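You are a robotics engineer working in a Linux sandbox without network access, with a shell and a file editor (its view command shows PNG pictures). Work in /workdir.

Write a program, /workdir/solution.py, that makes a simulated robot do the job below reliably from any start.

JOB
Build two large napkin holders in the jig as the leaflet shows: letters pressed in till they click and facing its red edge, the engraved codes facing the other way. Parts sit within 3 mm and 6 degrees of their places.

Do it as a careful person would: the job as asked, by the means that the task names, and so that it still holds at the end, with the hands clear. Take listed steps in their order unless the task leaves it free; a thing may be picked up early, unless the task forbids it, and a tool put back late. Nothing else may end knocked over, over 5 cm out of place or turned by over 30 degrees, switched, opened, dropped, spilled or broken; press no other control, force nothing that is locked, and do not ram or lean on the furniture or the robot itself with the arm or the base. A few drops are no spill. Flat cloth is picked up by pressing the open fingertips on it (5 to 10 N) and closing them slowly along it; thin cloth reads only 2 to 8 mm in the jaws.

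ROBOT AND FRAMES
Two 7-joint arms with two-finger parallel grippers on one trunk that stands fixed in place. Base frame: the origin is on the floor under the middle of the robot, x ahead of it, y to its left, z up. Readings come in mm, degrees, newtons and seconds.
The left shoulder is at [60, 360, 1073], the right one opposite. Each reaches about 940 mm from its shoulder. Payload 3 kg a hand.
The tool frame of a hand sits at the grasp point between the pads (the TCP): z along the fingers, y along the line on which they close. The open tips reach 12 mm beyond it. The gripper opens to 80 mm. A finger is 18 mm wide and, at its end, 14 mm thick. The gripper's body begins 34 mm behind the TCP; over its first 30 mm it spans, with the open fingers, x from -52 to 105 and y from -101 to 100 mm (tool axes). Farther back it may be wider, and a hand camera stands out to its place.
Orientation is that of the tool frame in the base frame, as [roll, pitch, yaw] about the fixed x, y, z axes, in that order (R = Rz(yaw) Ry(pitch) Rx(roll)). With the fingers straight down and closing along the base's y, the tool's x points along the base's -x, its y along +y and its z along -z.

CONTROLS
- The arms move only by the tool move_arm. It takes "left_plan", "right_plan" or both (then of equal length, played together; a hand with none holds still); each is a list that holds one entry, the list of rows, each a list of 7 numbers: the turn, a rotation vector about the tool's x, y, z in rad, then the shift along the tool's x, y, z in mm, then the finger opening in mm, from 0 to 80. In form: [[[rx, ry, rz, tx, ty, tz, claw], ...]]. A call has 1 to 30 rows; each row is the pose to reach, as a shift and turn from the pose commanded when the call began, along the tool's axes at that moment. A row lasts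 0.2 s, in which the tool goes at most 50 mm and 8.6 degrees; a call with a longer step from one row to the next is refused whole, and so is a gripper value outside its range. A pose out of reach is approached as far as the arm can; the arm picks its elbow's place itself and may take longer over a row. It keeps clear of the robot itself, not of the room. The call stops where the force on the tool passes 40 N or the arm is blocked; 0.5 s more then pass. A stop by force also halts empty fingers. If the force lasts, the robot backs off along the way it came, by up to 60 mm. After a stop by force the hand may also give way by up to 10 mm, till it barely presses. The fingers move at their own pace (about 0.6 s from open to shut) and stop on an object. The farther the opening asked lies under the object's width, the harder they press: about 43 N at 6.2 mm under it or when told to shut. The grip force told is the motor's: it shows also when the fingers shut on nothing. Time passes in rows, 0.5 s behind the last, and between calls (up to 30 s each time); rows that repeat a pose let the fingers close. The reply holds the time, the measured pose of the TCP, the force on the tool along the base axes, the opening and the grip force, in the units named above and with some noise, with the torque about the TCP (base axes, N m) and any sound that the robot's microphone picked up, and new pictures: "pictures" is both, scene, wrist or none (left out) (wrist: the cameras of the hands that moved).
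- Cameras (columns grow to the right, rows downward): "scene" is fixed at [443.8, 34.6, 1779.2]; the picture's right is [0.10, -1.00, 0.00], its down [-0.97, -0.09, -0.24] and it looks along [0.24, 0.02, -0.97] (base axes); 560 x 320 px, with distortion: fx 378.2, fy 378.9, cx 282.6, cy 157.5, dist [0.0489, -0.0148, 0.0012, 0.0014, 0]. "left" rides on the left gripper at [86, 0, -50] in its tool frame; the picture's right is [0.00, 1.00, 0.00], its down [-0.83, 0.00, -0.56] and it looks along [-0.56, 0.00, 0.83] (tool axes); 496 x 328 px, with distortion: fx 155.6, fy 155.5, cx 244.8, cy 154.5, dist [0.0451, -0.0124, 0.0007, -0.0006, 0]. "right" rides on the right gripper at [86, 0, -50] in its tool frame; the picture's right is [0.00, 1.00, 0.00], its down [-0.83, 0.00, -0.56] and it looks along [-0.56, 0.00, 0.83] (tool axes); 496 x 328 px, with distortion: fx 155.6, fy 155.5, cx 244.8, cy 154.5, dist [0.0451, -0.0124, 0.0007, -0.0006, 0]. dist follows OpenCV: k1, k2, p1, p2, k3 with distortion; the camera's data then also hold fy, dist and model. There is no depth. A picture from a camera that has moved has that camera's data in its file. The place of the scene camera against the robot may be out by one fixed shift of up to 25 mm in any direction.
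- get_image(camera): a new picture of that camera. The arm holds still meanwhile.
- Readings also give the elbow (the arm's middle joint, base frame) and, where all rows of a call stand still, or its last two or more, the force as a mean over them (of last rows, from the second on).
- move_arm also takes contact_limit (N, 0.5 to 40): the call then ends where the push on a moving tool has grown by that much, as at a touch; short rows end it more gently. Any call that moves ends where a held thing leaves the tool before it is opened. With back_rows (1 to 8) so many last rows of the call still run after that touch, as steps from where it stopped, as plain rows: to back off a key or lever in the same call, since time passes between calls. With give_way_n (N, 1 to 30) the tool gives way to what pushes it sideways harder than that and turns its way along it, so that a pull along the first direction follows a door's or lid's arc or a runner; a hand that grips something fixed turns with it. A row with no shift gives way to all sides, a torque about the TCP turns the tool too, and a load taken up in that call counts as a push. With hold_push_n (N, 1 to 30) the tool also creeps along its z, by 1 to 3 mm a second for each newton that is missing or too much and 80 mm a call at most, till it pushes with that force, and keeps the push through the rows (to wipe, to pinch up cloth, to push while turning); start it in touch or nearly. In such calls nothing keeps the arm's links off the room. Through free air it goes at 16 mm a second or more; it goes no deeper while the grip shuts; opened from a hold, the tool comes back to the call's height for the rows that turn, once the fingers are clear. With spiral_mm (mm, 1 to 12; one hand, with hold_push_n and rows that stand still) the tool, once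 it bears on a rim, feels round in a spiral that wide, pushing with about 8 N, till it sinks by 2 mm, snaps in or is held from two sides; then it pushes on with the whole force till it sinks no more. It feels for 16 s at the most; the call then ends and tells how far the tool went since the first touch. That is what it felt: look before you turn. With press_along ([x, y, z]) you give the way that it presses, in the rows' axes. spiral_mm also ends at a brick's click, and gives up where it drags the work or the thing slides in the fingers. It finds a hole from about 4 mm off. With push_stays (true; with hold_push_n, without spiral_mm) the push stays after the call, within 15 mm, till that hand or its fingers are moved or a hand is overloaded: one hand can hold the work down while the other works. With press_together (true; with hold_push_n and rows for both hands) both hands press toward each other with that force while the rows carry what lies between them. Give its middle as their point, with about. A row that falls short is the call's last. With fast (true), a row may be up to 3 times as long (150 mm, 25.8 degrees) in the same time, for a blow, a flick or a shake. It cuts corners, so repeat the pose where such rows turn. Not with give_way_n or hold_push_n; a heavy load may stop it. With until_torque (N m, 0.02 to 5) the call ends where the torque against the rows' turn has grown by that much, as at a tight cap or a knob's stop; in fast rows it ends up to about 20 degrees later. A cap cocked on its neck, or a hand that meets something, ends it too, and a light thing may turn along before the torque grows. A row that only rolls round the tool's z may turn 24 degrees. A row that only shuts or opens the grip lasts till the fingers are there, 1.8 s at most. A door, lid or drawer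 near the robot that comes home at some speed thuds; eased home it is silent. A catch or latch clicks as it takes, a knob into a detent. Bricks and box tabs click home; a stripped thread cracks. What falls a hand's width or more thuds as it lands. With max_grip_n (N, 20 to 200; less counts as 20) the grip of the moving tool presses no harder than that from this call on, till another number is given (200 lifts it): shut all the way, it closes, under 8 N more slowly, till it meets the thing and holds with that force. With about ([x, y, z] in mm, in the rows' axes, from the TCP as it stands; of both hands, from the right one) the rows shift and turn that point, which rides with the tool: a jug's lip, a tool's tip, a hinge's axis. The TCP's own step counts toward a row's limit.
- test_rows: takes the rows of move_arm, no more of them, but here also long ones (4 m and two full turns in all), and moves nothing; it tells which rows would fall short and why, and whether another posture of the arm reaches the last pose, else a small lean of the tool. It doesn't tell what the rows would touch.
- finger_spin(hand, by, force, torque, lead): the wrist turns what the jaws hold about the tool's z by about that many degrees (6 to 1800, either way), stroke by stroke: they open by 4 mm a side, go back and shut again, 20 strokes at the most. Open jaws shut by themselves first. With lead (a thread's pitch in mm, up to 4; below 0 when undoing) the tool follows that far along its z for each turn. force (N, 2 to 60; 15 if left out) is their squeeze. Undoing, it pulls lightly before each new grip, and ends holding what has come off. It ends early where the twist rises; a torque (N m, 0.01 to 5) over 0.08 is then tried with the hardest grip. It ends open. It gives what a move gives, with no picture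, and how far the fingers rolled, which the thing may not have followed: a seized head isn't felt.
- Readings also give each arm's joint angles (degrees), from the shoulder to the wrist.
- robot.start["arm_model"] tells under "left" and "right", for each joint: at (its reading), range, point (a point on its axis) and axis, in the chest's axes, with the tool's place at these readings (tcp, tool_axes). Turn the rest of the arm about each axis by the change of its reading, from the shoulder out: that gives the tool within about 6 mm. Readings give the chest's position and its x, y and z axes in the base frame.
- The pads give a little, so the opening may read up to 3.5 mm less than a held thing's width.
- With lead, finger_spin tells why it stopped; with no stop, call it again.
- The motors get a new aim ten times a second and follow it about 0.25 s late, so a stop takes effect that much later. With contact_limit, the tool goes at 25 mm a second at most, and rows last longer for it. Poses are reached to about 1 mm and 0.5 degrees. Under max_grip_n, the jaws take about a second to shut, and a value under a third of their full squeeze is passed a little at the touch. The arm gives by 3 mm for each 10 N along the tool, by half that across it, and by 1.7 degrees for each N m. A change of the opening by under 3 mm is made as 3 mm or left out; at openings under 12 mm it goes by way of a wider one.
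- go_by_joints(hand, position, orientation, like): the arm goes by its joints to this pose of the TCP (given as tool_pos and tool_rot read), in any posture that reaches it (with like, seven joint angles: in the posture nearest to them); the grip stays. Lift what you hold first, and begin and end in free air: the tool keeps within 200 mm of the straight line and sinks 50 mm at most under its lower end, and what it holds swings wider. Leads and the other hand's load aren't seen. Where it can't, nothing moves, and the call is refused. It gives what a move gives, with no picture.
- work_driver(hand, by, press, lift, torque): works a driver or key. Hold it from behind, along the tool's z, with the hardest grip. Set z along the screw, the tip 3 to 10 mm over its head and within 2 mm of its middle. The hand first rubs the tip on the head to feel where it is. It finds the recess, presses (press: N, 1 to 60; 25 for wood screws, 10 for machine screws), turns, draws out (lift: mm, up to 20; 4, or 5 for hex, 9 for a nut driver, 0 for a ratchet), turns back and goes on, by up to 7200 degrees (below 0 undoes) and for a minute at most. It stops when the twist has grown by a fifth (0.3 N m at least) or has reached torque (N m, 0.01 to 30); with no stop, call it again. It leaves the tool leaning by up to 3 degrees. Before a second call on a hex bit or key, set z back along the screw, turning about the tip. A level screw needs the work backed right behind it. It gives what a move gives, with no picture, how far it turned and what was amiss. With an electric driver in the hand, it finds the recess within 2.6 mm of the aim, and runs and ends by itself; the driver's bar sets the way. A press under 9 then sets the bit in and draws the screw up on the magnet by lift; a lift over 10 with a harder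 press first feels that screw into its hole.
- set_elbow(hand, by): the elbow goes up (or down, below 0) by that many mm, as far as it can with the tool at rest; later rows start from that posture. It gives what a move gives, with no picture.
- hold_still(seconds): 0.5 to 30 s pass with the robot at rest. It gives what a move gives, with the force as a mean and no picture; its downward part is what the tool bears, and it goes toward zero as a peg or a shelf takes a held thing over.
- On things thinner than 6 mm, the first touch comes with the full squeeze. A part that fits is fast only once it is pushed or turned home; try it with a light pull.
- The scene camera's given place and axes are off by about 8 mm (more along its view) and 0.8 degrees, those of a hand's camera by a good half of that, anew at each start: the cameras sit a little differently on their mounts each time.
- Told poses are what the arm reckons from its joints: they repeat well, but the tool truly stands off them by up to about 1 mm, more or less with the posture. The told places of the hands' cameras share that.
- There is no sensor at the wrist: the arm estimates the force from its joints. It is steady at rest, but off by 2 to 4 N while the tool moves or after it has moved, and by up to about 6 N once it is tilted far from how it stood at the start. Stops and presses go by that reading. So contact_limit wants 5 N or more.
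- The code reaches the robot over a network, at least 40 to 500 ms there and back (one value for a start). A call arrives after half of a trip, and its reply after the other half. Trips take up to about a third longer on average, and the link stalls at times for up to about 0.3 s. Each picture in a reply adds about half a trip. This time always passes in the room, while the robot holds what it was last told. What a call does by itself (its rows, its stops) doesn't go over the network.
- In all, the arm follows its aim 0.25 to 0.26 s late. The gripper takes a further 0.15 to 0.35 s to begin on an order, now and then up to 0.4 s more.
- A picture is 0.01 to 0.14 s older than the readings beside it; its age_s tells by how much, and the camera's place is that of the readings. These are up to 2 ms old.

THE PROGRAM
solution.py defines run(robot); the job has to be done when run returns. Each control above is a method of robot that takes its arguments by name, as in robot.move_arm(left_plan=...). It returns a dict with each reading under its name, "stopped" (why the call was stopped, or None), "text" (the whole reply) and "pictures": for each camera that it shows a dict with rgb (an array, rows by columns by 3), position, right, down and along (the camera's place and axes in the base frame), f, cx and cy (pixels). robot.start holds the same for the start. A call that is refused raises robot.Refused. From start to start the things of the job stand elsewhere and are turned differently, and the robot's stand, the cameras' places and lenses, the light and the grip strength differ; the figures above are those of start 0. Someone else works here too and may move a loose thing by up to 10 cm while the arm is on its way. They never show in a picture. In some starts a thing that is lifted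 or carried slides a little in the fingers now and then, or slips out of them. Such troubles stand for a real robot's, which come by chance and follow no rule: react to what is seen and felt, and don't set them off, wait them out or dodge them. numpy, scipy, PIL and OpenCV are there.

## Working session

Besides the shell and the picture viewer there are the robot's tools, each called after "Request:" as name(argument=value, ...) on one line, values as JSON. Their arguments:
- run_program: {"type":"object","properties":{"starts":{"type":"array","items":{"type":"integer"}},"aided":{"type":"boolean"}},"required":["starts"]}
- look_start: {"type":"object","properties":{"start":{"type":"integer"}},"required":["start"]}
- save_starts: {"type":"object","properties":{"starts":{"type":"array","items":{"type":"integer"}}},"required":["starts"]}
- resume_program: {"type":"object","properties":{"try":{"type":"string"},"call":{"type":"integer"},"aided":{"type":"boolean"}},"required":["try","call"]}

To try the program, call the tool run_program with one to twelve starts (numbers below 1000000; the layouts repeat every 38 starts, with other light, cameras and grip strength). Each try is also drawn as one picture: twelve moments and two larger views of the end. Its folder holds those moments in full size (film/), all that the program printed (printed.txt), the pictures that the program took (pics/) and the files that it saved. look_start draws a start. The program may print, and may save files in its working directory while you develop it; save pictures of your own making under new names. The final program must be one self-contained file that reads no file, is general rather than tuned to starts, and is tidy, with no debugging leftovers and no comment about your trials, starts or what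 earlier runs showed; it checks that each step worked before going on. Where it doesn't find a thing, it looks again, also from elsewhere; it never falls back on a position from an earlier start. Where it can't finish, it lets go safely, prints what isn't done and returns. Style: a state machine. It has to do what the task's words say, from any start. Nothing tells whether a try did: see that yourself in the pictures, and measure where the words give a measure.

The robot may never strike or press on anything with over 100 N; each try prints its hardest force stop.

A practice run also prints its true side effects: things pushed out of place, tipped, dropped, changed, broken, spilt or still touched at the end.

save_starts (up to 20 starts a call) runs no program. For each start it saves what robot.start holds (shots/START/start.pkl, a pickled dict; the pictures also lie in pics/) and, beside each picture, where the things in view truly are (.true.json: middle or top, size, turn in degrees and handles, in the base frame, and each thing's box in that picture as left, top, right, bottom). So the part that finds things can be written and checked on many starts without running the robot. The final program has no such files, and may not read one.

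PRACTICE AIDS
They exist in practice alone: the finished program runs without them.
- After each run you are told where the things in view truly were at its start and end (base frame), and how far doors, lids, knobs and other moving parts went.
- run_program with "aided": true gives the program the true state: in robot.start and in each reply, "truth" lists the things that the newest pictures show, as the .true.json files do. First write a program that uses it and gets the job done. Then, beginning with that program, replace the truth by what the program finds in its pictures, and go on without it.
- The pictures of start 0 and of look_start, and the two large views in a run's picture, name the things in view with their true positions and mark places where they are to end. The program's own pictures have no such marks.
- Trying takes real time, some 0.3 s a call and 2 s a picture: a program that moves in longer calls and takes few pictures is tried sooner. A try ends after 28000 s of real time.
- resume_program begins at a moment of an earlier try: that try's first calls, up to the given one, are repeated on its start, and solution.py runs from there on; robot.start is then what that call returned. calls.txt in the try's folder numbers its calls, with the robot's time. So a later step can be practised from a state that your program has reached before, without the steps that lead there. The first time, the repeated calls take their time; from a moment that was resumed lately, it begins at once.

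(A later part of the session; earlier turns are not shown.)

```bash
cd /workdir; wc -l src/*.py; cat src/7_rescue.py
```

```text
   186 src/1_geometry.py
   282 src/2_vision.py
   323 src/3_arm.py
   310 src/4_kit.py
   365 src/5_plates.py
   269 src/6_chars.py
   543 src/7_rescue.py
   152 src/8_job.py
  2430 total


# ---------------------------------------------------------------- room for the hands

TIMBER = (                      # on either side: outward, v, width, depth, top
    (95, 0, 190, 104, 0),               # the jig
    (315, -200.5, 116, 40, 5.5),        # the foot's stand
    (315, -110.5, 130, 45, 18),         # the rack
    (315, 22.5, 95, 85, 46))            # the block
FURNITURE = TIMBER + (
    (105, -152, 155, 130, -2),          # the tray
    (650, 0, 380, 600, 100))            # other people's things


def lattice(x, y, z, step):
    """Points on the faces of a box."""
    points = np.array(list(product(*(np.linspace(a, b, int((b - a) / step) + 2) for a, b in (x, y, z)))))
    return points[((points == points[0]) | (points == points[-1])).any(1)]


@lru_cache
def fingers(narrow, wide):
    """Points on the fingers, wherever they stand between two openings."""
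    one = np.vstack([lattice((-9, 9), (narrow / 2, wide / 2 + 14), (-12, 12), 2.5),
                     lattice((-11, 11), (narrow / 2 + 7, wide / 2 + 23), (-22, -14), 4),
                     lattice((-12, 12), (narrow / 2 + 10, wide / 2 + 31), (-34, -24), 4)])
    return np.vstack([one, one * (1, -1, 1)])


HAND = np.vstack([lattice(*sides, 9) for sides in (
    ((-22, 22), (-101, 101), (-50, -34)), ((-31, 31), (-101, 101), (-107, -55)), ((-52, -29), (-17, 17), (-81, -44)),
    ((80, 100), (-12, 12), (-83, -49)), ((30, 111), (-12, 12), (-78, -62)), ((-38, 38), (-38, 38), (-260, -110)))])
WRIST = lattice((-48, 48), (-48, 48), (-48, 48), 9)


def strain(arm, tool):
    """A cost of the pose for the arm, infinite where it is beyond it."""
    if arm.stretch(tool) > LONGEST_STRETCH - 3:
        return np.inf
    *swing, yaw = arm.attitude(tool)
    swing, bend = np.linalg.norm(swing), arm.bend(tool)
    if swing > 66 or bend < -16 or not -30 < yaw < 215:
        return np.inf
    return (swing / 20) ** 2 + max(-yaw, yaw - 170, 0) / 15 + max(8 - bend, 0) / 3


class Relief:
    """The heights of the furniture and of the parts that lie or stand still, on a grid of 1 mm."""
    CORNER, SIZE = np.array((0, -900)), (1300, 1800)

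    def __init__(self, kits, parts):
        self.heights = np.zeros(self.SIZE, np.float32)
        self.add(kits[0].place(0, TABLE_EDGE + 400, TABLE), box(0, 0, 1800, 800))
        self.add(kits[0].place(0, 125, TABLE) @ turn('x', 54), box(0, 160, 560, 320))        # the leaflet
        for kit in kits:
            for outward, v, width, depth, top in FURNITURE:
                self.add(kit.place(outward, v, top), box(0, 0, width, depth))
            for fence in FENCES.outlines:
                self.add(raised(kit.pocket, FENCE_HEIGHT), fence)
            for character in kit.characters:
                u, v, _ = np.subtract(*character.glyph.pins)
                self.add(character.rails @ shift(0, 0, -THICKNESS) @ turn('z', np.degrees(np.arctan2(v, u))), box(0, 0, np.hypot(u, v), 15))
        for part in parts:
            self.add(part.pose, part.shape.outlines[0], part.shape.thickness)
        self.highest, self.lowest = cv2.dilate(self.heights, np.ones((9, 9))), cv2.erode(self.heights, np.ones((17, 17)))

    def add(self, pose, outline, thickness=0.0):
        faces = [apply(pose, [(u, v, w) for u, v in outline]) for w in (0, -thickness)]
        cells = [np.round(face[:, :2] - self.CORNER).astype(np.int32)[:, ::-1] for face in faces]
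        normal, top = pose[:3, 2], np.vstack(faces)[:, 2].max()
        steep = abs(normal[2]) < 0.4
        mask = np.zeros(self.SIZE, np.uint8)
        for polygon in [cv2.convexHull(np.vstack(cells))] if steep else cells:
            cv2.fillPoly(mask, [polygon], 1)
        x, y = np.nonzero(mask)
        if not steep:
            origin = faces[int(normal[2] < 0)][0]
            top = np.minimum(top, origin[2] - (np.c_[x, y] + self.CORNER - origin[:2]) @ normal[:2] / normal[2])
        self.heights[x, y] = np.maximum(self.heights[x, y], top)

    def over(self, points, heights=None):
        """How high the points are over the relief, or over the `highest` or the `lowest` that is near them."""
        cells = np.clip(np.round(points[..., :2] - self.CORNER).astype(int), 0, np.subtract(self.SIZE, 1))
        return points[..., 2] - (self.heights if heights is None else heights)[cells[..., 0], cells[..., 1]]

    def under(self, points):
        """The points of the relief that lie under these."""
        return points - self.over(points)[..., None] * UP

    def room(self, arm, pose, more=HAND[:0]):
        """How far the hand's body, the wrist and more points of the tool's frame are over the relief."""
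        to_shoulder = (arm.shoulder - pose[:3, 3]) @ pose[:3, :3]
        wrist = WRIST + (*88 * unit(to_shoulder[:2]), -207)
        return self.over(apply(pose, np.vstack([HAND, wrist, more])), self.highest).min()

    def go(self, arm, target, least=0.0):
        """Takes the arm up, across and down to the target, as high as its hand and its load need, or at least that high."""
        more = fingers(round(arm.opening), round(arm.opening))
        if arm.load:
            more = np.vstack([more, apply(arm.held, arm.load.body)])
        path = [arm.aim] + arm.sweep(target)
        path = [pose for a, b in zip(path, path[1:]) for pose in line(a, b, 8, 4)]
        pace = {'step': 20, 'angle': 5} if arm.load else {}
        arm.travel(target, max(least, *(pose[2, 3] + 14 - self.room(arm, pose, more) for pose in path)), **pace)

    def viewpoints(self, arm, point, distance, count, normal):
        """Poses from which the arm's camera sees the point: along the normal, and then from different sides."""
        options = []
        for farther, yaw, tilt, aside in product((1, 1.35, 1.8), (0, 60, 120, 180), range(-25, 46, 10), (-40, -20, 0, 20, 40)):
            pose = arm.facing(shift(*point) @ AHEAD, distance * farther, yaw, tilt, 0, aside)
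            ray, effort = apply(pose, arm.camera[:3, 3]) - point, strain(arm, pose)
            if (np.isfinite(effort) and self.over(point + 4 * UP + np.linspace(0.1, 1, 60)[:, None] * ray).min() > 0
                    and self.room(arm, pose, fingers(80, 80)) > 15):
                slant = min(angle_between(ray, normal), angle_between(ray, -normal))
                options.append((pose, ray, yaw, slant + 50 * farther + 3 * effort + abs(aside) / 10))
        chosen = []

        def cost(option):
            _, ray, yaw, own = option
            crowding = sum(max(40 - angle_between(ray, other[1]), 0) for other in chosen)
            return own + 2.5 * crowding + 0.08 * abs(yaw - (chosen[-1][2] if chosen else 0))

        while options and len(chosen) < count:
            chosen.append(min(options, key=cost))
        return [option[0] for option in chosen]


# ---------------------------------------------------------------- finding a part that has gone astray

RANDOM = np.random.default_rng(0)


def covering(shape, views, maps, point, reach, floor):
    """Poses near the point and above the floor at which the shape's face and walls cover the most evidence in the views."""
    scale = 5 / np.sqrt(shape.half.prod())
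    face = shape.template(scale, 0)[0]
    inside = (np.argwhere(face > 0.6) - np.array(face.shape) // 2)[:, ::-1] * (1, -1) / scale
    walls, outward = (a[::len(a) // 20, :2] for a in (shape.points, np.cross(UP, shape.tangents)))
    spots, n, m = np.vstack([inside, walls + outward * 0.6 / scale, walls]), len(inside), len(walls)

    def score(turns, middles):
        axes = turns.as_matrix()
        points = spots @ axes[..., :2].swapaxes(1, 2) + middles[:, None]
        total = 0.1 * np.minimum(points[:, :n, 2].min(1) - floor, 0)
        for view, (faces, bodies) in zip(views, maps):
            eye = np.einsum('nij,ni->nj', axes, unit(view.pose[:3, 3] - middles))
            evidence = view.sample(faces, points[:, :-m] + (axes[..., 2] * np.sign(eye[:, 2:]) * shape.thickness / 2)[:, None])
            total += np.abs(eye[:, 2]) * (evidence[:, :n].mean(1) - 0.3 * np.maximum(evidence[:, n:], 0).mean(1))
            showing = np.maximum(eye[:, :2] @ outward.T, 0) * 0.5 * scale * shape.thickness
            for w in (-0.3, 0.3):
                total += (showing * view.sample(bodies, points[:, -m:] + w * shape.thickness * axes[:, None, :, 2])).mean(1) / 2
        return total

    turns, middles = Rotation.random(20000, random_state=RANDOM), point + RANDOM.uniform(-1, 1, (20000, 3)) * (reach, reach, 0.6 * reach)
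    scores = score(turns, middles)
    for count, size in zip(np.geomspace(1500, 80, 70).astype(int), np.geomspace(1, 0.08, 70)):
        best = np.argsort(-scores)[:count]
        turns, middles, scores = turns[best], middles[best], scores[best]
        new = Rotation.from_rotvec(RANDOM.normal(0, 0.25 * size, (count, 3))) * turns, middles + RANDOM.normal(0, 0.7 * size / scale, (count, 3))
        gains = score(*new)
        better = (gains > scores)[:, None]
        turns = Rotation.from_quat(np.where(better, new[0].as_quat(), turns.as_quat()))
        middles, scores = np.where(better, new[1], middles), np.maximum(gains, scores)
    poses = []
    for k in np.argsort(-scores):
        pose = from_vector(np.r_[turns[k].as_rotvec(degrees=True), middles[k]]) @ shift(0, 0, shape.thickness / 2)
        if scores[k] > 0.05 and all(gap(pose, other)[1] > 20 or gap(pose, other)[0] > shape.half.min() for other in poses):
            poses.append(pose)
    return poses[:4]


class Search:
    """Finds the pose of a part, whichever way it lies."""

    def __init__(self, part, kits, others):
        self.part, self.kits, self.others = part, kits, others
        self.relief = Relief(kits, others)
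        self.size, self.guesses = part.shape.half.max(), []
        self.timber = [apply(kit.place(outward, v, 0), lattice((-width / 2, width / 2), (-depth / 2, depth / 2), (TABLE, top), 15))
                       for kit in kits for outward, v, width, depth, top in TIMBER]

    def run(self):
        """Examines the leads till one is sure, or else takes the likeliest. The longer the part is sought, the less has to do."""
        for point in self.leads():
            if self.examine(point):
                break
            self.part.sought.append(point)
        certainty, pose = max(self.guesses, key=lambda guess: guess[0], default=(0, None))
        if certainty < max(0.5 - 0.005 * len(self.part.sought), 0.35):
            raise Failed('it was not found')
        self.part.pose, self.part.sought = pose, []

    def look_at(self, point, distance, count, normal=UP):
        kit = min(self.kits, key=lambda kit: np.linalg.norm(point - kit.arm.shoulder))
        kit.helper.park()
        views = []
        for pose in self.relief.viewpoints(kit.arm, point, distance, count, normal):
            with suppress(Failed):
                if kit.arm.reaches(pose):
                    self.relief.go(kit.arm, pose, kit.jig[2, 3] + 25 + 2 * self.size)
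                    kit.arm.grip(80)
                    views.append(kit.arm.look().balanced())
                    views[-1].relief = self.relief
        return views

    def evidence(self, view):
        """Maps of the colour of the parts' faces, and of that or their walls': 1 for it, -1 for others,
        and 0 where a known part or the timber may explain it."""
        red, yellow, light = view.hues()
        face = np.min([(yellow - 0.1) / 0.2, (yellow - 1.55 * red) / 0.12, light / 0.07 - 1, (red + 0.05) / 0.06], 0)
        wall = np.min([(red + yellow - 0.2) / 0.15, (yellow - 0.2 * red) / 0.08, red / 0.1, light / 0.025 - 1], 0)
        timber = view.silhouette(self.timber) / np.float32(2)
        face, wall = face - timber, np.minimum(wall, 1 - timber)
        unknown = 1 - view.silhouette(apply(part.pose, part.body) for part in self.others)
        return [np.minimum(np.clip(2 * colour - 1, -1, 1), unknown) * view.free for colour in (face, np.maximum(face, wall))]

    def leads(self):
        """Points at which the part may lie: where it was left, then what shows near there, then on the whole table."""
        last = self.part.pose[:3, 3]
        if self.relief.over(last) < 20:
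            yield last
        u, v = np.meshgrid(np.arange(-430, 431, 3), np.arange(TABLE_EDGE + 15, 130, 3))
        ground = self.relief.under(apply(self.kits[0].jig, np.dstack([u, v, 0 * u]))) + 6 * UP
        worth = np.exp(-np.linalg.norm((ground - last)[..., :2], axis=2) / 250)
        for point in self.part.sought:
            worth[np.linalg.norm((ground - point)[..., :2], axis=2) < self.size] /= 2
        near = apply(inv(self.kits[0].jig), last)
        spots = [self.kits[0].jig @ shift(near[0] + u, np.clip(near[1], -200, -80), 0) for u in (-50, 50)]
        everywhere = [kit.place(outward, v, 0) for kit in self.kits for outward, v in ((100, -160), (100, 10), (280, -40), (280, -190))]
        found = np.zeros(worth.shape, np.float32)
        for places in (spots, everywhere):
            for view in [view for place in places for view in self.look_at(place[:3, 3], 210, 2)]:
                found += view.sample(np.maximum(self.evidence(view), 0).mean(0), ground) * ~view.screened(ground)
            for _ in range(4):
                merit = np.sqrt(cv2.GaussianBlur(found, (0, 0), self.size / 6)) * worth
                peak = np.unravel_index(merit.argmax(), merit.shape)
                note('lead', apply(inv(self.kits[0].jig), ground[peak]), merit[peak])
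                worth *= np.linalg.norm((ground - ground[peak])[..., :2], axis=2) > self.size + 12
                yield ground[peak]

    def examine(self, point):
        """Looks closely at a point, and again from where the part's face shows. True if the part is surely there."""
        part, views, best = self.part, [], 0
        normal = part.pose[:3, 2] if np.allclose(point, part.pose[:3, 3]) else UP
        for _ in range(2):
            views += self.look_at(point, 85 + 1.4 * self.size, 3, normal)
            fit, certainty = self.identify(views, point)
            note('examine', part.name, desc(inv(part.home) @ fit.pose) if fit else '', max(certainty, 0.0), fit and len(fit.marks))
            if certainty < 0.15:
                return False
            best = (certainty + max(certainty, best * (np.linalg.norm(fit.pose[:3, 3] - point) < 4))) / 2
            if fit.share > 0.8 and len(fit.marks) > 1:
                break
            point, normal = fit.pose[:3, 3], fit.pose[:3, 2]
        if (np.array(gap(fit.pose, part.pose)) < (6, 15)).all():
            best = max(best, fit.share + 0.1)
        self.guesses.append((best, fit.pose))
        return best > 0.57

    def identify(self, views, point):
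        """The best fit of the part near the point, either way round, and how well its edges and colours agree."""
        part, shape, maps = self.part, self.part.shape, [self.evidence(view) for view in views]
< truncated lines 272-291 >
...ts) - w * UP for w in (0.8, shape.thickness - 0.8)])
        colours = np.concatenate([view.sample(bodies, inner)[~view.screened(inner)] for view, (_, bodies) in zip(views, maps)])
        return fit, fit.share + 0.4 * colours.sum() / max(len(colours), len(views) * len(shape.points)) - 0.2


# ---------------------------------------------------------------- taking it back

BENCHES = (                     # free places on either side: outward, v and a cost of gripping there
    (219, -224, 0), (105, -242, 2), (0, -222, 3), (219, -170, 7), (315, 15, 9), (105, -152, 16), (95, -10, 18))
WIDE_BENCHES = (                # those for plates and feet
    (222, -224, 0), (315, -200.5, 0), (315, 15, 5), (105, -152, 0), (0, -152, 0), (95, -10, 5))
LAYING_ANGLES = np.array(list(product(range(0, 181, 45), range(-56, 65, 4), (0, -20, 20))))


@dataclass
class Grasp:
    """The tool's pose, the part's pose in its frame and the width between the fingers."""
    cost: float
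    arm: Arm
    tool: np.ndarray
    held: np.ndarray
    width: float

    @property
    def fingers(self):
        return fingers(round(self.width + 2), round(self.width + 11))


@dataclass
class Move:
    """A grasp and the pose to which it takes the part. At an `entry` the part stays in the hand."""
    cost: float
    grasp: Grasp
    target: np.ndarray
    entry: bool

    @property
    def tool(self):
        return self.target @ inv(self.grasp.held)


class Restock:
    """Takes a part to its home or its seat, or else to a bench on which it then lies better."""

    def __init__(self, part, kits, others):
        self.part, self.arms, self.relief = part, (part.arm, part.helper), Relief(kits, others)
        self.wide, self.outlooks = part.shape.half.max() > 40, []
        loose = np.vstack([np.zeros(3)] + [apply(other.pose, other.body) for other in others if other.status is not Status.FITTED])
        benches = [(self.relief.under(kit.place(outward, v, 0)[:3, 3]), cost) for kit in kits for outward, v, cost in (WIDE_BENCHES if self.wide else BENCHES)]
        self.benches = [(bench, cost) for bench, cost in benches if np.linalg.norm((loose - bench)[:, :2], axis=1).min() > part.shape.half.min() + 5]

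    def run(self):
        """Makes the best move that the joints allow."""
        park(self.arms)
        move = self.choose(self.grasps(self.part.pose))
        if not move:
            return self.nudge()
        grasp = move.grasp
        note('move', grasp.arm.side, grasp.width, grasp.cost, move.cost, grasp.arm.attitude(grasp.tool)[[0, 1, 3]].round(), grasp.arm.attitude(move.tool)[[0, 1, 3]].round(), desc(inv(self.part.kit.jig) @ move.target).round(), move.entry)
        self.pick_up(grasp)
        if move.entry:
            self.measure_hold(grasp.arm)
            self.relief.go(grasp.arm, raised(move.tool, 25))
        else:
            self.lay_down(grasp.arm, move.target)

    def put_aside(self, arm):
        """Lays down the part that the arm holds: as well as can be, or else straight under the hand."""
        self.make_way(arm)
        if arm.turned_up:
            arm.swing(raised(placed(AHEAD, arm.aim[:3, 3]), 60), up=False)
        move, pose = self.choose([Grasp(0, arm, arm.aim, arm.held, arm.opening)]), arm.aim @ arm.held
        self.lay_down(arm, move.target if move else raised(pose, -self.relief.over(apply(pose, self.part.body)).min()))

    # ------------------------------------------------------------ planning

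    def grasps(self, lying):
        """The ways to grip the part from above where it is lying. The more has gone wrong, the more chance has a say."""
        part, found = self.part, []
        for arm, (site, width, cost) in product(self.arms, part.sites()):
            pose = lying @ site
            centre, axis = pose[:3, 3], pose[:3, 0]
            slope = np.clip(90 - angle_between(axis, UP), -part.give, part.give)
            gripped = placed(from_vector(np.r_[-slope * unit(np.cross(axis, UP)), 0, 0, 0]) @ pose, centre)
            for y, tilt in product((gripped[:3, 0], -gripped[:3, 0]), range(-56, 57, 8)):
                frame, down = shift(*centre), unit(y * y[2] - UP)
                frame[:3, :3] = np.c_[np.cross(y, down), y, down]
                frame = frame @ turn('y', tilt)
                effort = cost + abs(slope) / 4 + strain(arm, frame @ shift(0, 0, -12)) + RANDOM.normal(0, max(part.failures + part.moves / 2 - 3, 0))
                effort += 10 * sum(gap(miss, frame)[0] < 20 and abs(miss[:3, 1] @ y) > 0.92 for miss in part.misses)
                for aside in (0, -3, 3, -6, 6) if np.isfinite(effort) else ():
                    grasp = Grasp(effort + abs(aside) / 3, arm, frame @ shift(aside, 0, -9), gripped @ inv(site), width)
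                    found += [grasp] * self.fits(grasp, gripped)
        return found

    def fits(self, grasp, site):
        """Raises the grasp out of what the part lies on, and rates it. True if the pads then hold the part."""
        grasp.tool = raised(grasp.tool, max(-0.4 - self.relief.over(apply(grasp.tool, grasp.fingers)).min(), 0))
        grasp.held = inv(grasp.tool) @ grasp.held
        x, _, z = apply(inv(grasp.tool) @ site, list(product((0,), (-2.2, 0, 2.2), np.linspace(-2.2, 2.2, 5)))).T
        covered = ((np.abs(x) < 9) & (z < 11.6)).mean()
        x, y, z = apply(grasp.held, self.part.body).T
        under_fingers = (np.abs(x) < 10) & (z < 13) & (np.abs(np.abs(y) - grasp.width / 2 - 12) < 9)
        if covered < 0.35 or (under_fingers | (np.abs(x) < 30) & (z < -30)).any():
            return False
        room = self.relief.room(grasp.arm, grasp.tool)
        tight = self.relief.over(apply(grasp.tool, fingers(round(grasp.width + 11), round(grasp.width + 15)))).min() < -2
        grasp.cost += 22 * (1 - covered) ** 1.5 + max(15 - room, 0) / 3 + 4 * tight
        return bool(room > 3 and np.isfinite(strain(grasp.arm, grasp.tool)))

    def placing(self, grasp, target, cost, entry=False):
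        """The move to the target, if there is room for it, as a list."""
        move = Move(grasp.cost + cost, grasp, target, entry)
        move.cost += strain(grasp.arm, move.tool)
        if not np.isfinite(move.cost):
            return []
        drop = max(-self.relief.over(apply(move.tool, grasp.fingers)).min(), 0)
        move.target = raised(target, drop)
        room = self.relief.room(grasp.arm, move.tool)
        move.cost += 3 * drop + max(15 - room, 0) / 3
        return [move] if drop < 2.5 and room > 3 else []

    def finishing(self, grasps):
        """The moves that take the part to a home or to an entry."""
        part, moves = self.part, []
        for grasp in grasps:
            for home in part.homes():
                moves += self.placing(grasp, home, 2 * (grasp.arm is part.helper) + 10 * (home[2, 2] < 0))
            for target, cost in part.entries(grasp):
                moves += self.placing(grasp, target, cost, True)
        return moves

    def outlook(self, pose):
        """The cost of finishing from that pose, up to a limit. Only so many poses are worked out."""
        known = [cost for other, cost in self.outlooks if (np.array(gap(other, pose)) < (10, 20)).all()]
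        if known or len(self.outlooks) > 15:
            return min(known + [40])
        self.outlooks.append((pose, min([move.cost for move in self.finishing(self.grasps(pose))] + [40])))
        return self.outlooks[-1][1]

    def benching(self, grasp, orientation, cost, best):
        """The moves that let the part go in that orientation, where it is free to fall flat on a bench.
        Those that may cost less than the `best` so far are rated by what they lead to."""
        part, moves = self.part, []
        flat = aligned(orientation, 2, UP if orientation[2, 2] > -0.17 else -UP)
        pivot = part.body[apply(orientation, part.body)[:, 2].argmin()]
        for bench, awkward in self.benches:
            lying = placed(flat, bench)
            heights = self.relief.under(apply(lying, part.body))[:, 2] - bench[2]
            if heights.max() < part.shape.half.max() / 8 and heights.min() > -100:
                target = shift(*apply(lying, pivot) - apply(orientation, pivot)) @ orientation
                target, lying = (raised(pose, -self.relief.over(apply(pose, part.body)).min()) for pose in (target, lying))
                distance, degrees = gap(part.pose, target)
                for move in self.placing(grasp, target, cost + awkward + distance / 60 + 25 * (distance < 40 and degrees < 30) - 10):
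                    move.cost += self.outlook(lying if abs(orientation[2, 2]) > 0.16 else target) if move.cost < best else 40
                    moves.append(move)
        return moves

    def choose(self, grasps):
        """The cheapest move with one of these grasps that the joints allow, or None."""
        part, tried = self.part, Counter()
        moves = [move for move in self.finishing(grasps) if not (move.entry and part.status is Status.HELD)]
        hands = {arm: np.array([AHEAD @ arm.hand(*angles) for angles in LAYING_ANGLES]) for arm in self.arms}
        left = np.reshape([part.remaining(hands[grasp.arm] @ grasp.held) for grasp in grasps], (-1, len(LAYING_ANGLES)))
        least = left + np.reshape([grasp.cost for grasp in grasps], (-1, 1)) + (LAYING_ANGLES[:, 1:] ** 2).sum(1) / 20 ** 2
        for g, k in zip(*np.unravel_index(np.argsort(least, None), least.shape)):
            grasp, best = grasps[g], min([move.cost for move in moves] + [200])
            if np.isinf(least[g, k]) or len(moves) > (60 if least[g, k] > best else 1000):
                break
            tried[grasp.arm, k] += 1
            if tried[grasp.arm, k] < 6:
                moves += self.benching(grasp, hands[grasp.arm][k] @ grasp.held, left[g, k], best)
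        moves.sort(key=lambda move: move.cost)
        moves = moves[:10] + moves[10::len(moves) // 20 + 1]
        return next((move for move in moves if move.grasp.arm.reaches(raised(move.grasp.tool, 50), move.grasp.tool, move.tool)), None)

    # ------------------------------------------------------------ doing

    def make_way(self, arm):
        (self.part.helper if arm is self.part.arm else self.part.arm).stand_off()

    def drags(self):
        """The ways to drag the part: a cost, the arm, the place of the fingertips, their tilt and the way."""
        part, found = self.part, []
        body = apply(part.pose, part.body)
        tops = [np.r_[body[body[:, 2] >= np.percentile(body[:, 2], 70), :2].mean(0), body[:, 2].max()]]
        if self.wide and abs(part.pose[2, 2]) > 0.8:
            tops = apply(part.pose, [(*(0.75 * part.shape.half * way), -part.shape.thickness * (part.pose[2, 2] < 0)) for way in AROUND[:9]])

        def effort(arm, place, tilt):
            pose = place @ arm.pinch(0, 0, 0, tilt)
            cost = strain(arm, pose)
            room = np.isfinite(cost) and self.relief.room(arm, pose) > 1 and self.relief.over(apply(pose, fingers(0, 2))).min() > -0.5
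            return cost if room else np.inf

        holds = [(arm, shift(*top) @ AHEAD @ turn('z', arm.sign * yaw), tilt)
                 for arm, top, yaw, tilt in product(self.arms, tops, range(-20, 211, 10), range(-40, 49, 4))]
        efforts = [effort(*hold) for hold in holds]
        holds = [holds[k] for k in np.argsort(efforts)[:400] if np.isfinite(efforts[k])]
        for distance, angle in product((25, 50, 90) if self.wide else (12, 25, 45), range(0, 360, 30)) if holds else ():
            way = apply(turn('z', angle + RANDOM.uniform(-15, 15) * (part.moves > 2)), (distance, 0, 0))
            clearances = [self.relief.over(body + k * way).min() for k in np.linspace(0, 1, 10)]
            if min(clearances) > min(clearances[0], 0) - 2.5 and clearances[-1] < 20:
                hold = next((hold for hold in holds if all(np.isfinite(effort(hold[0], shift(*k * way) @ hold[1], hold[2])) for k in (0.5, 1))), None)
                if hold:
                    lying = shift(*way - max(clearances[-1], 0) * UP) @ part.pose
                    left = min([grasp.cost for grasp in self.grasps(lying)] + [60 + gap(lying, part.kit.place(0, -170, 0))[0] / 20 - distance / 4])
                    found.append((left + effort(*hold) + distance / 10, *hold, way))
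        return sorted(found, key=lambda drag: drag[0])

    def nudge(self):
        """Drags the part with the shut fingertips to where there is room to grip it."""
        for _, arm, place, tilt, way in self.drags()[:10]:
            tips = arm.pinch(0, 0, 0, tilt)
            if arm.reaches(raised(place, 50) @ tips, place @ tips, shift(*way) @ place @ tips):
                note('nudge', arm.side, arm.attitude(place @ tips)[[0, 1, 3]].round(), way.round(), _)
                self.make_way(arm)
                arm.grip(0)
                self.relief.go(arm, raised(place, 12) @ tips)
                pressed = raised(arm.touch(place, 0, tilt), -1.5) @ tips
                arm.lean(pressed)
                arm.lean(shift(*way) @ pressed, 3)
                self.part.pose = shift(*way) @ self.part.pose
                return arm.move(raised(arm.aim, 30))
        raise Failed('there is no room to grip it')

    def pick_up(self, grasp):
        """Grips the part and lifts it. The grasp counts as missed till then."""
        arm, part, above = grasp.arm, self.part, raised(grasp.tool, 3)
        part.misses.append(grasp.tool)
        self.make_way(arm)
        arm.grip(min(grasp.width + 11, 80))
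        self.relief.go(arm, raised(above, 20))
        arm.settle(raised(above, 12), 0.5)
        if not arm.play(line(arm.aim, above, 4), contact_limit=15):
            raise Failed('there was no room for the fingers')
        arm.wobble(above)
        note('above', to_vector(inv(above) @ arm.pose))
        if (arm.lean(raised(above, -3.6)) - grasp.tool)[2, 3] > 3.5:
            raise Failed('the fingers did not get down beside it')
        note('beside', (arm.pose - grasp.tool)[:3, 3], arm.force)
        arm.seize(part, grasp.tool @ grasp.held, grasp.width, 0.25 * grasp.width)
        if not arm.play(line(arm.aim, raised(arm.aim, 16), 4), contact_limit=20):
            arm.release(arm.opening + 11, Status.LOST)
            raise Failed('it did not come free')
        part.misses.pop()

    def measure_hold(self, arm):
        fit = Fit(self.part.shape, [arm.look()], arm.pose @ arm.held, (3, 4, 8, 3, 3, 0.6), 6)
        note('in hand', to_vector(inv(arm.pose @ arm.held) @ fit.pose), fit.share)
        if fit.share > 0.7:
            arm.held = inv(arm.pose) @ fit.pose

    def lay_down(self, arm, target):
        self.relief.go(arm, raised(target, 14) @ inv(arm.held))
        self.measure_hold(arm)
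        above = raised(target, 9) @ inv(arm.held)
        arm.settle(above, 0.4)
        arm.lean(raised(arm.aim, -9), 1, contact_limit=20)
        note('laid', (arm.pose - above)[2, 3] + 9, arm.force)
        arm.release(arm.opening + 12, Status.LOST)
        arm.move(raised(arm.aim, 35), step=8)
```

```bash
cd /workdir; cat src/8_job.py src/1_geometry.py
```

```text
# ---------------------------------------------------------------- the job

class State(Enum):
    SURVEY = auto()             # find the jig, the cameras' mounts and the pockets
    CHOOSE = auto()             # decide which part is next
    SEARCH = auto()             # look for a part that has gone astray
    RESTOCK = auto()            # move it toward its home
    FIND = auto()               # look at the part at its home
    TAKE = auto()
    INSTALL = auto()
    RECOVER = auto()            # get clear after a step has failed
    INSPECT = auto()            # see that the plates stand upright
    FINISH = auto()
    DONE = auto()


MOST_FAILURES, MOST_MOVES = 12, 20              # for one part


class Job:
    def __init__(self, robot):
        self.robot = robot
        self.arms = [Arm(robot, 'left'), Arm(robot, 'right')]
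        self.kits, self.parts, self.faults = [], [], []
        self.part = self.failed_in = None
        self.failures = 0

    def run(self, state=State.SURVEY):
        while state is not State.DONE:
            checkpoint(self, state)  # note
            try:
                state = getattr(self, state.name.lower())()
            except (Failed, ValueError, self.robot.Refused) as trouble:
                note('FAILED', state.name, self.part.name if self.part else '', trouble)
                print(f'{state.name.lower()} ({self.part.name if self.part else "the job"}): {trouble}')
                state = self.after_failure(state)
        self.report()

    def after_failure(self, state):
        self.failed_in = state
        if state is State.FINISH:
            return State.DONE
        if self.part:
            self.part.failures += 1
            return State.RECOVER if self.part.failures < MOST_FAILURES + 4 else State.FINISH
        self.failures += 1
        return state if self.failures < 3 else State.FINISH

    def survey(self):
        park(self.arms)
        for arm in self.arms:
            arm.grip(80)
        jig = find_jig(self.arms[0])
        self.kits = left, right = [Kit(*arms, jig) for arms in (self.arms, self.arms[::-1])]
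        for kit in self.kits:
            kit.helper.park()
            kit.calibrate()
            kit.measure_pocket()
        left.list_parts(right)
        right.list_parts(left)
        self.parts = [left.foot, right.foot, left.front, right.front, *left.characters, *right.characters, left.rear, right.rear]
        return State.CHOOSE

    def choose(self):
        """Parts that have gone astray come first. One that keeps failing waits till the others have made room."""
        astray = [part for part in self.parts if part.status in (Status.ASTRAY, Status.LOST)]
        ready = [part for part in self.parts if part.status is Status.WAITING and part.due]
        self.part = min(astray + ready, key=lambda part: part.failures // 5, default=None)
        return State.SEARCH if self.part in astray else State.FIND if self.part else State.INSPECT

    def others(self):
        """The other parts, where their places are known."""
        return [part for part in self.parts if part is not self.part and part.status in (Status.WAITING, Status.ASTRAY, Status.FITTED)]

    def search(self):
        part = self.part
        park(self.arms)
        part.status = Status.LOST
        part.recheck()
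        if part.status is Status.LOST:
            Search(part, self.kits, self.others()).run()
            part.classify()
        if part.status is Status.ASTRAY and part.moves >= MOST_MOVES:
            part.status = Status.LEFT
        return State.RESTOCK if part.status is Status.ASTRAY else State.CHOOSE

    def restock(self):
        self.part.moves += 1
        Restock(self.part, self.kits, self.others()).run()
        return State.INSTALL if self.part.status is Status.HELD else State.SEARCH

    def find(self):
        self.part.find()
        return State.TAKE

    def take(self):
        self.part.take()
        return State.INSTALL

    def install(self):
        self.part.install()
        return State.CHOOSE

    def recover(self):
        part = self.part
        part.back_off()
        again = self.failed_in is State.INSTALL and part.failures % part.tries_per_grip and part.failures < MOST_FAILURES
        for arm in self.arms:
            if arm.load and again:
                return State.INSTALL
            if arm.load:
                Restock(part, self.kits, self.others()).put_aside(arm)
        if part.failures >= MOST_FAILURES and part.status is not Status.FITTED:
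            part.status = Status.LEFT
        park(self.arms)
        return State.CHOOSE

    def inspect(self):
        for kit in self.kits:
            plates = [plate for plate in (kit.front, kit.rear) if plate.status is Status.FITTED]
            for attempt in range(3 if plates else 0):
                view = kit.overhead()
                self.faults += [f'the {plate.name} is not seen in its slots' for plate in plates if not plate.stands(view)]
                plates = [plate for plate in plates if abs(plate.lean(plate.pose)) > (2.4 if attempt else 1.6)]
                if not plates:
                    break
                for plate in plates:
                    if attempt < 2:
                        plate.straighten()
                    else:
                        self.faults.append(f'the {plate.name} leans')
        return State.FINISH

    def finish(self):
        for arm in self.arms:
            if arm.load:
                self.part = arm.load
                Restock(self.part, self.kits, self.others()).put_aside(arm)
        park(self.arms)
        return State.DONE

    def report(self):
        faults = [f'the {part.name} is not fitted' for part in self.parts if part.status is not Status.FITTED] + self.faults
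        if not self.parts:
            faults.append('nothing was built')
        print('Not done: ' + '; '.join(faults) if faults else 'Both napkin holders are built.')


def run(robot):
    Job(robot).run()
"""Builds two napkin holders in the jig, each kit with the arm on its side.

Lengths are in mm and angles in degrees. Poses are 4 x 4 matrices. The frame of a part has u to
the right and v upward as one reads it, and w out of its face, in which the origin lies. The
jig's frame has u to the right, v away from the red edge and w up from the pockets' floor.
"""
from collections import Counter
from contextlib import suppress
from dataclasses import dataclass
from enum import Enum, auto
from functools import lru_cache
from itertools import product

import cv2
import numpy as np
from scipy.ndimage import gaussian_filter1d, map_coordinates
from scipy.optimize import least_squares
from scipy.spatial.distance import cdist
from scipy.spatial.transform import Rotation


# ---------------------------------------------------------------- poses

def shift(x=0.0, y=0.0, z=0.0):
    pose = np.eye(4)
    pose[:3, 3] = x, y, z
    return pose


def turn(axes, degrees):
    pose = np.eye(4)
    pose[:3, :3] = Rotation.from_euler(axes, degrees, degrees=True).as_matrix()
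    return pose


def from_vector(vector):
    """The pose of a rotation vector in degrees followed by a shift."""
    pose = shift(*vector[3:6])
    pose[:3, :3] = cv2.Rodrigues(np.radians(vector[:3]))[0]
    return pose


def to_vector(pose):
    return np.r_[Rotation.from_matrix(pose[:3, :3]).as_rotvec(degrees=True), pose[:3, 3]]


inv = np.linalg.inv
UP = np.array([0.0, 0.0, 1.0])


def apply(pose, points):
    return np.asarray(points, float) @ pose[:3, :3].T + pose[:3, 3]


def gap(a, b):
    """Distance and angle between two poses."""
    vector = to_vector(inv(a) @ b)
    return np.linalg.norm(vector[3:]), np.linalg.norm(vector[:3])


def raised(pose, by):
    return shift(z=by) @ pose


def at_height(pose, z):
    return raised(pose, z - pose[2, 3])


def placed(pose, point):
    return shift(*point - pose[:3, 3]) @ pose


def unit(vector):
    return vector / (np.linalg.norm(vector, axis=-1, keepdims=True) + 1e-12)


def angle_between(a, b):
    return np.degrees(np.arccos(np.clip(unit(a) @ unit(b), -1, 1)))


def aligned(pose, axis, direction):
    """The pose, turned the shortest way till that axis of it has the direction."""
    vector = unit(np.cross(pose[:3, axis], direction)) * angle_between(pose[:3, axis], direction)
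    return placed(from_vector(np.r_[vector, 0, 0, 0]) @ pose, pose[:3, 3])


def heading(pose):
    return np.degrees(np.arctan2(pose[1, 0], pose[0, 0]))


def levelled(pose):
    return shift(*pose[:3, 3]) @ turn('z', heading(pose))


# ---------------------------------------------------------------- the parts

THICKNESS = 5.5                 # plates and characters
PIN_LENGTH = 4.5
FOOT_THICKNESS, FOOT_WIDTH = 9.0, 58.0
SLOT_U, SLOT_V, TAB_WIDTH = 42.0, 22.3, 27.0
PLATE_TOP, SHOULDER, TAB_END = 55.9, -47.4, -55.9
POCKET_U, FENCE_HEIGHT = 95.0, 5.0


def box(u, v, width, height):
    """A rectangle, clockwise."""
    return [(u + a * width / 2, v + b * height / 2) for a, b in ((-1, 1), (1, 1), (1, -1), (-1, -1))]


def oval(u, v, half_width, half_height):
    """An ellipse, counter-clockwise."""
    return [(u + half_width * np.cos(a), v + half_height * np.sin(a)) for a in np.arange(12) * np.pi / 6]


def mirrored(half):
    """A clockwise outline from its right half."""
    return list(half) + [(-u, v) for u, v in reversed(half)]


class Shape:
    """A flat face: bright inside its clockwise outlines and dark inside the others.

    `channel` names the colour that it is bright in. With `bright_walls` its sides have that
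    colour too, so that only the edges which face away from a camera tell where it is.
    """

    def __init__(self, outlines, step, holes=(), margin=4.0, channel='wood', bright_walls=False, thickness=THICKNESS):
        self.outlines = [np.array(outline, float) for outline in outlines]
        self.holes = np.array([(u, v, 0.0) for u, v in holes]).reshape(-1, 3)
        self.half = np.abs(np.vstack(self.outlines)).max(0)
        self.step, self.margin, self.channel, self.bright_walls = step, margin, channel, bright_walls
        self.thickness = thickness
        self.flip = shift(0, 0, -thickness) @ turn('y', 180)        # from the face's frame to the back's, and back
        points, tangents = [], []
        for outline in self.outlines:
            for a, b in zip(outline, np.roll(outline, -1, 0)):
                length = np.linalg.norm(b - a)
                inset = 0.8 if length > 5 else 0.0
                count = max(1, round((length - 2 * inset) / step))
                for t in inset + (np.arange(count) + 0.5) / count * (length - 2 * inset):
                    points.append([*(a + (b - a) * t / length), 0.0])
                    tangents.append([*((b - a) / length), 0.0])
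        self.points, self.tangents = np.array(points), np.array(tangents)

    def template(self, scale, angle):
        """The face as drawn at so many pixels a mm, and the mask of it and its margin."""
        outlines = [o @ turn('z', angle)[:2, :2].T * (scale, -scale) for o in self.outlines]
        half = np.ceil(np.abs(np.vstack(outlines)).max(0) + self.margin * scale).astype(int)
        size = 4 * (2 * half + 1)
        face = np.zeros(size[::-1], np.uint8)
        cv2.fillPoly(face, [np.round(4 * (o + half) + 1.5).astype(np.int32) for o in outlines], 255)
        face = cv2.resize(face, None, fx=0.25, fy=0.25, interpolation=cv2.INTER_AREA)
        mask = np.zeros_like(face)
        hull = cv2.convexHull(np.round(np.vstack(outlines) + half).astype(np.int32))
        cv2.fillPoly(mask, [hull], 1)
        cv2.polylines(mask, [hull], True, 1, max(1, round(2 * self.margin * scale)))
        return face.astype(np.float32) / 255, mask.astype(np.float32)


PLATE_OUTLINE = mirrored([(63, PLATE_TOP), (69, 54.3), (73.4, 49.9), (75, 43.9), (75, SHOULDER),
                          (55.5, SHOULDER), (55.5, TAB_END), (28.5, TAB_END), (28.5, SHOULDER)])
DRILLED = Shape([PLATE_OUTLINE], 3.0, holes=[
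    (-35.75, 49.1), (-5.9, 0.25), (1.85, 49.1), (36.8, 0.15), (-26.15, -9.3),
    (-20.15, -32.45), (-8.75, -8.85), (4.2, -31.65), (18.85, -9.3), (24.85, -32.45)])
ENGRAVED = Shape([PLATE_OUTLINE], 3.0)
SHADED = Shape([PLATE_OUTLINE], 3.0, channel='tint')        # an upright plate before a bright background
FOOT = Shape([box(0, 0, 150, FOOT_WIDTH)] + [
    box(a * SLOT_U, b * SLOT_V, 27.2, 5.6)[::-1] for a in (-1, 1) for b in (-1, 1)], 2.5, thickness=FOOT_THICKNESS)
FENCES = Shape([fence for a in (-1, 1) for b in (-1, 1) for fence in (
    box(a * 63.6, b * 33.5, 23.4, 6.4), box(a * 79.7, b * 24.5, 6.2, 24.6))], 2.5, bright_walls=True)
RED_EDGE = Shape([box(0, 0, 378, 11.6)], 4.0, margin=8.0, channel='red')
PIN = Shape([mirrored([(0.5, 2.25), (1.4, 0.6), (1.4, -2.25)])], 0.6, margin=1.5)
LETTER_K = Shape([[(-17.3, 26.2), (-4.9, 26.2), (-4.9, 7.2), (4.1, 26.2), (17.0, 26.2), (5.4, 2.6),
                   (17.3, -26.3), (4.1, -26.3), (-3.0, -8.0), (-4.9, -11.8), (-4.9, -26.3),
                   (-17.3, -26.3)]], 1.2)
LETTER_N = Shape([[(-19.3, 26.2), (-3.8, 26.2), (5.3, -1.5), (5.3, 26.2), (19.3, 26.2), (19.3, -26.2),
                   (3.8, -26.2), (-5.3, 1.5), (-5.3, -26.2), (-19.3, -26.2)]], 1.2)
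DIGIT_5 = Shape([[(-10.0, 13.85), (9.0, 13.85), (9.0, 9.3), (-3.75, 9.3), (-3.75, 3.3), (-1.1, 4.0),
                  (1.8, 4.1), (5.3, 3.4), (8.2, 1.2), (9.8, -1.9), (10.1, -4.9), (9.7, -8.0),
                  (7.6, -11.3), (4.3, -13.3), (0.3, -13.9), (-4.0, -13.3), (-7.1, -11.6), (-9.2, -8.9),
                  (-9.8, -6.0), (-4.2, -5.9), (-2.6, -8.2), (0.1, -9.3), (2.8, -8.0), (4.2, -4.8),
                  (2.9, -1.6), (0.4, -0.5), (-2.2, -1.2), (-4.1, -2.8), (-10.0, -2.8)]], 1.0)
DIGIT_8 = Shape([mirrored([(1.5, 13.85), (4.15, 13.35), (7.4, 11.45), (9.3, 8.7), (9.65, 5.6), (8.9, 3.05),
                           (7.1, 0.7), (9.2, -1.85), (10.2, -5.45), (9.45, -8.9), (7.4, -11.65),
                           (4.3, -13.35), (1.5, -13.85)]),
                 oval(0, 5.9, 3.55, 3.3), oval(0, -5.2, 3.85, 4.05)], 1.0)
```

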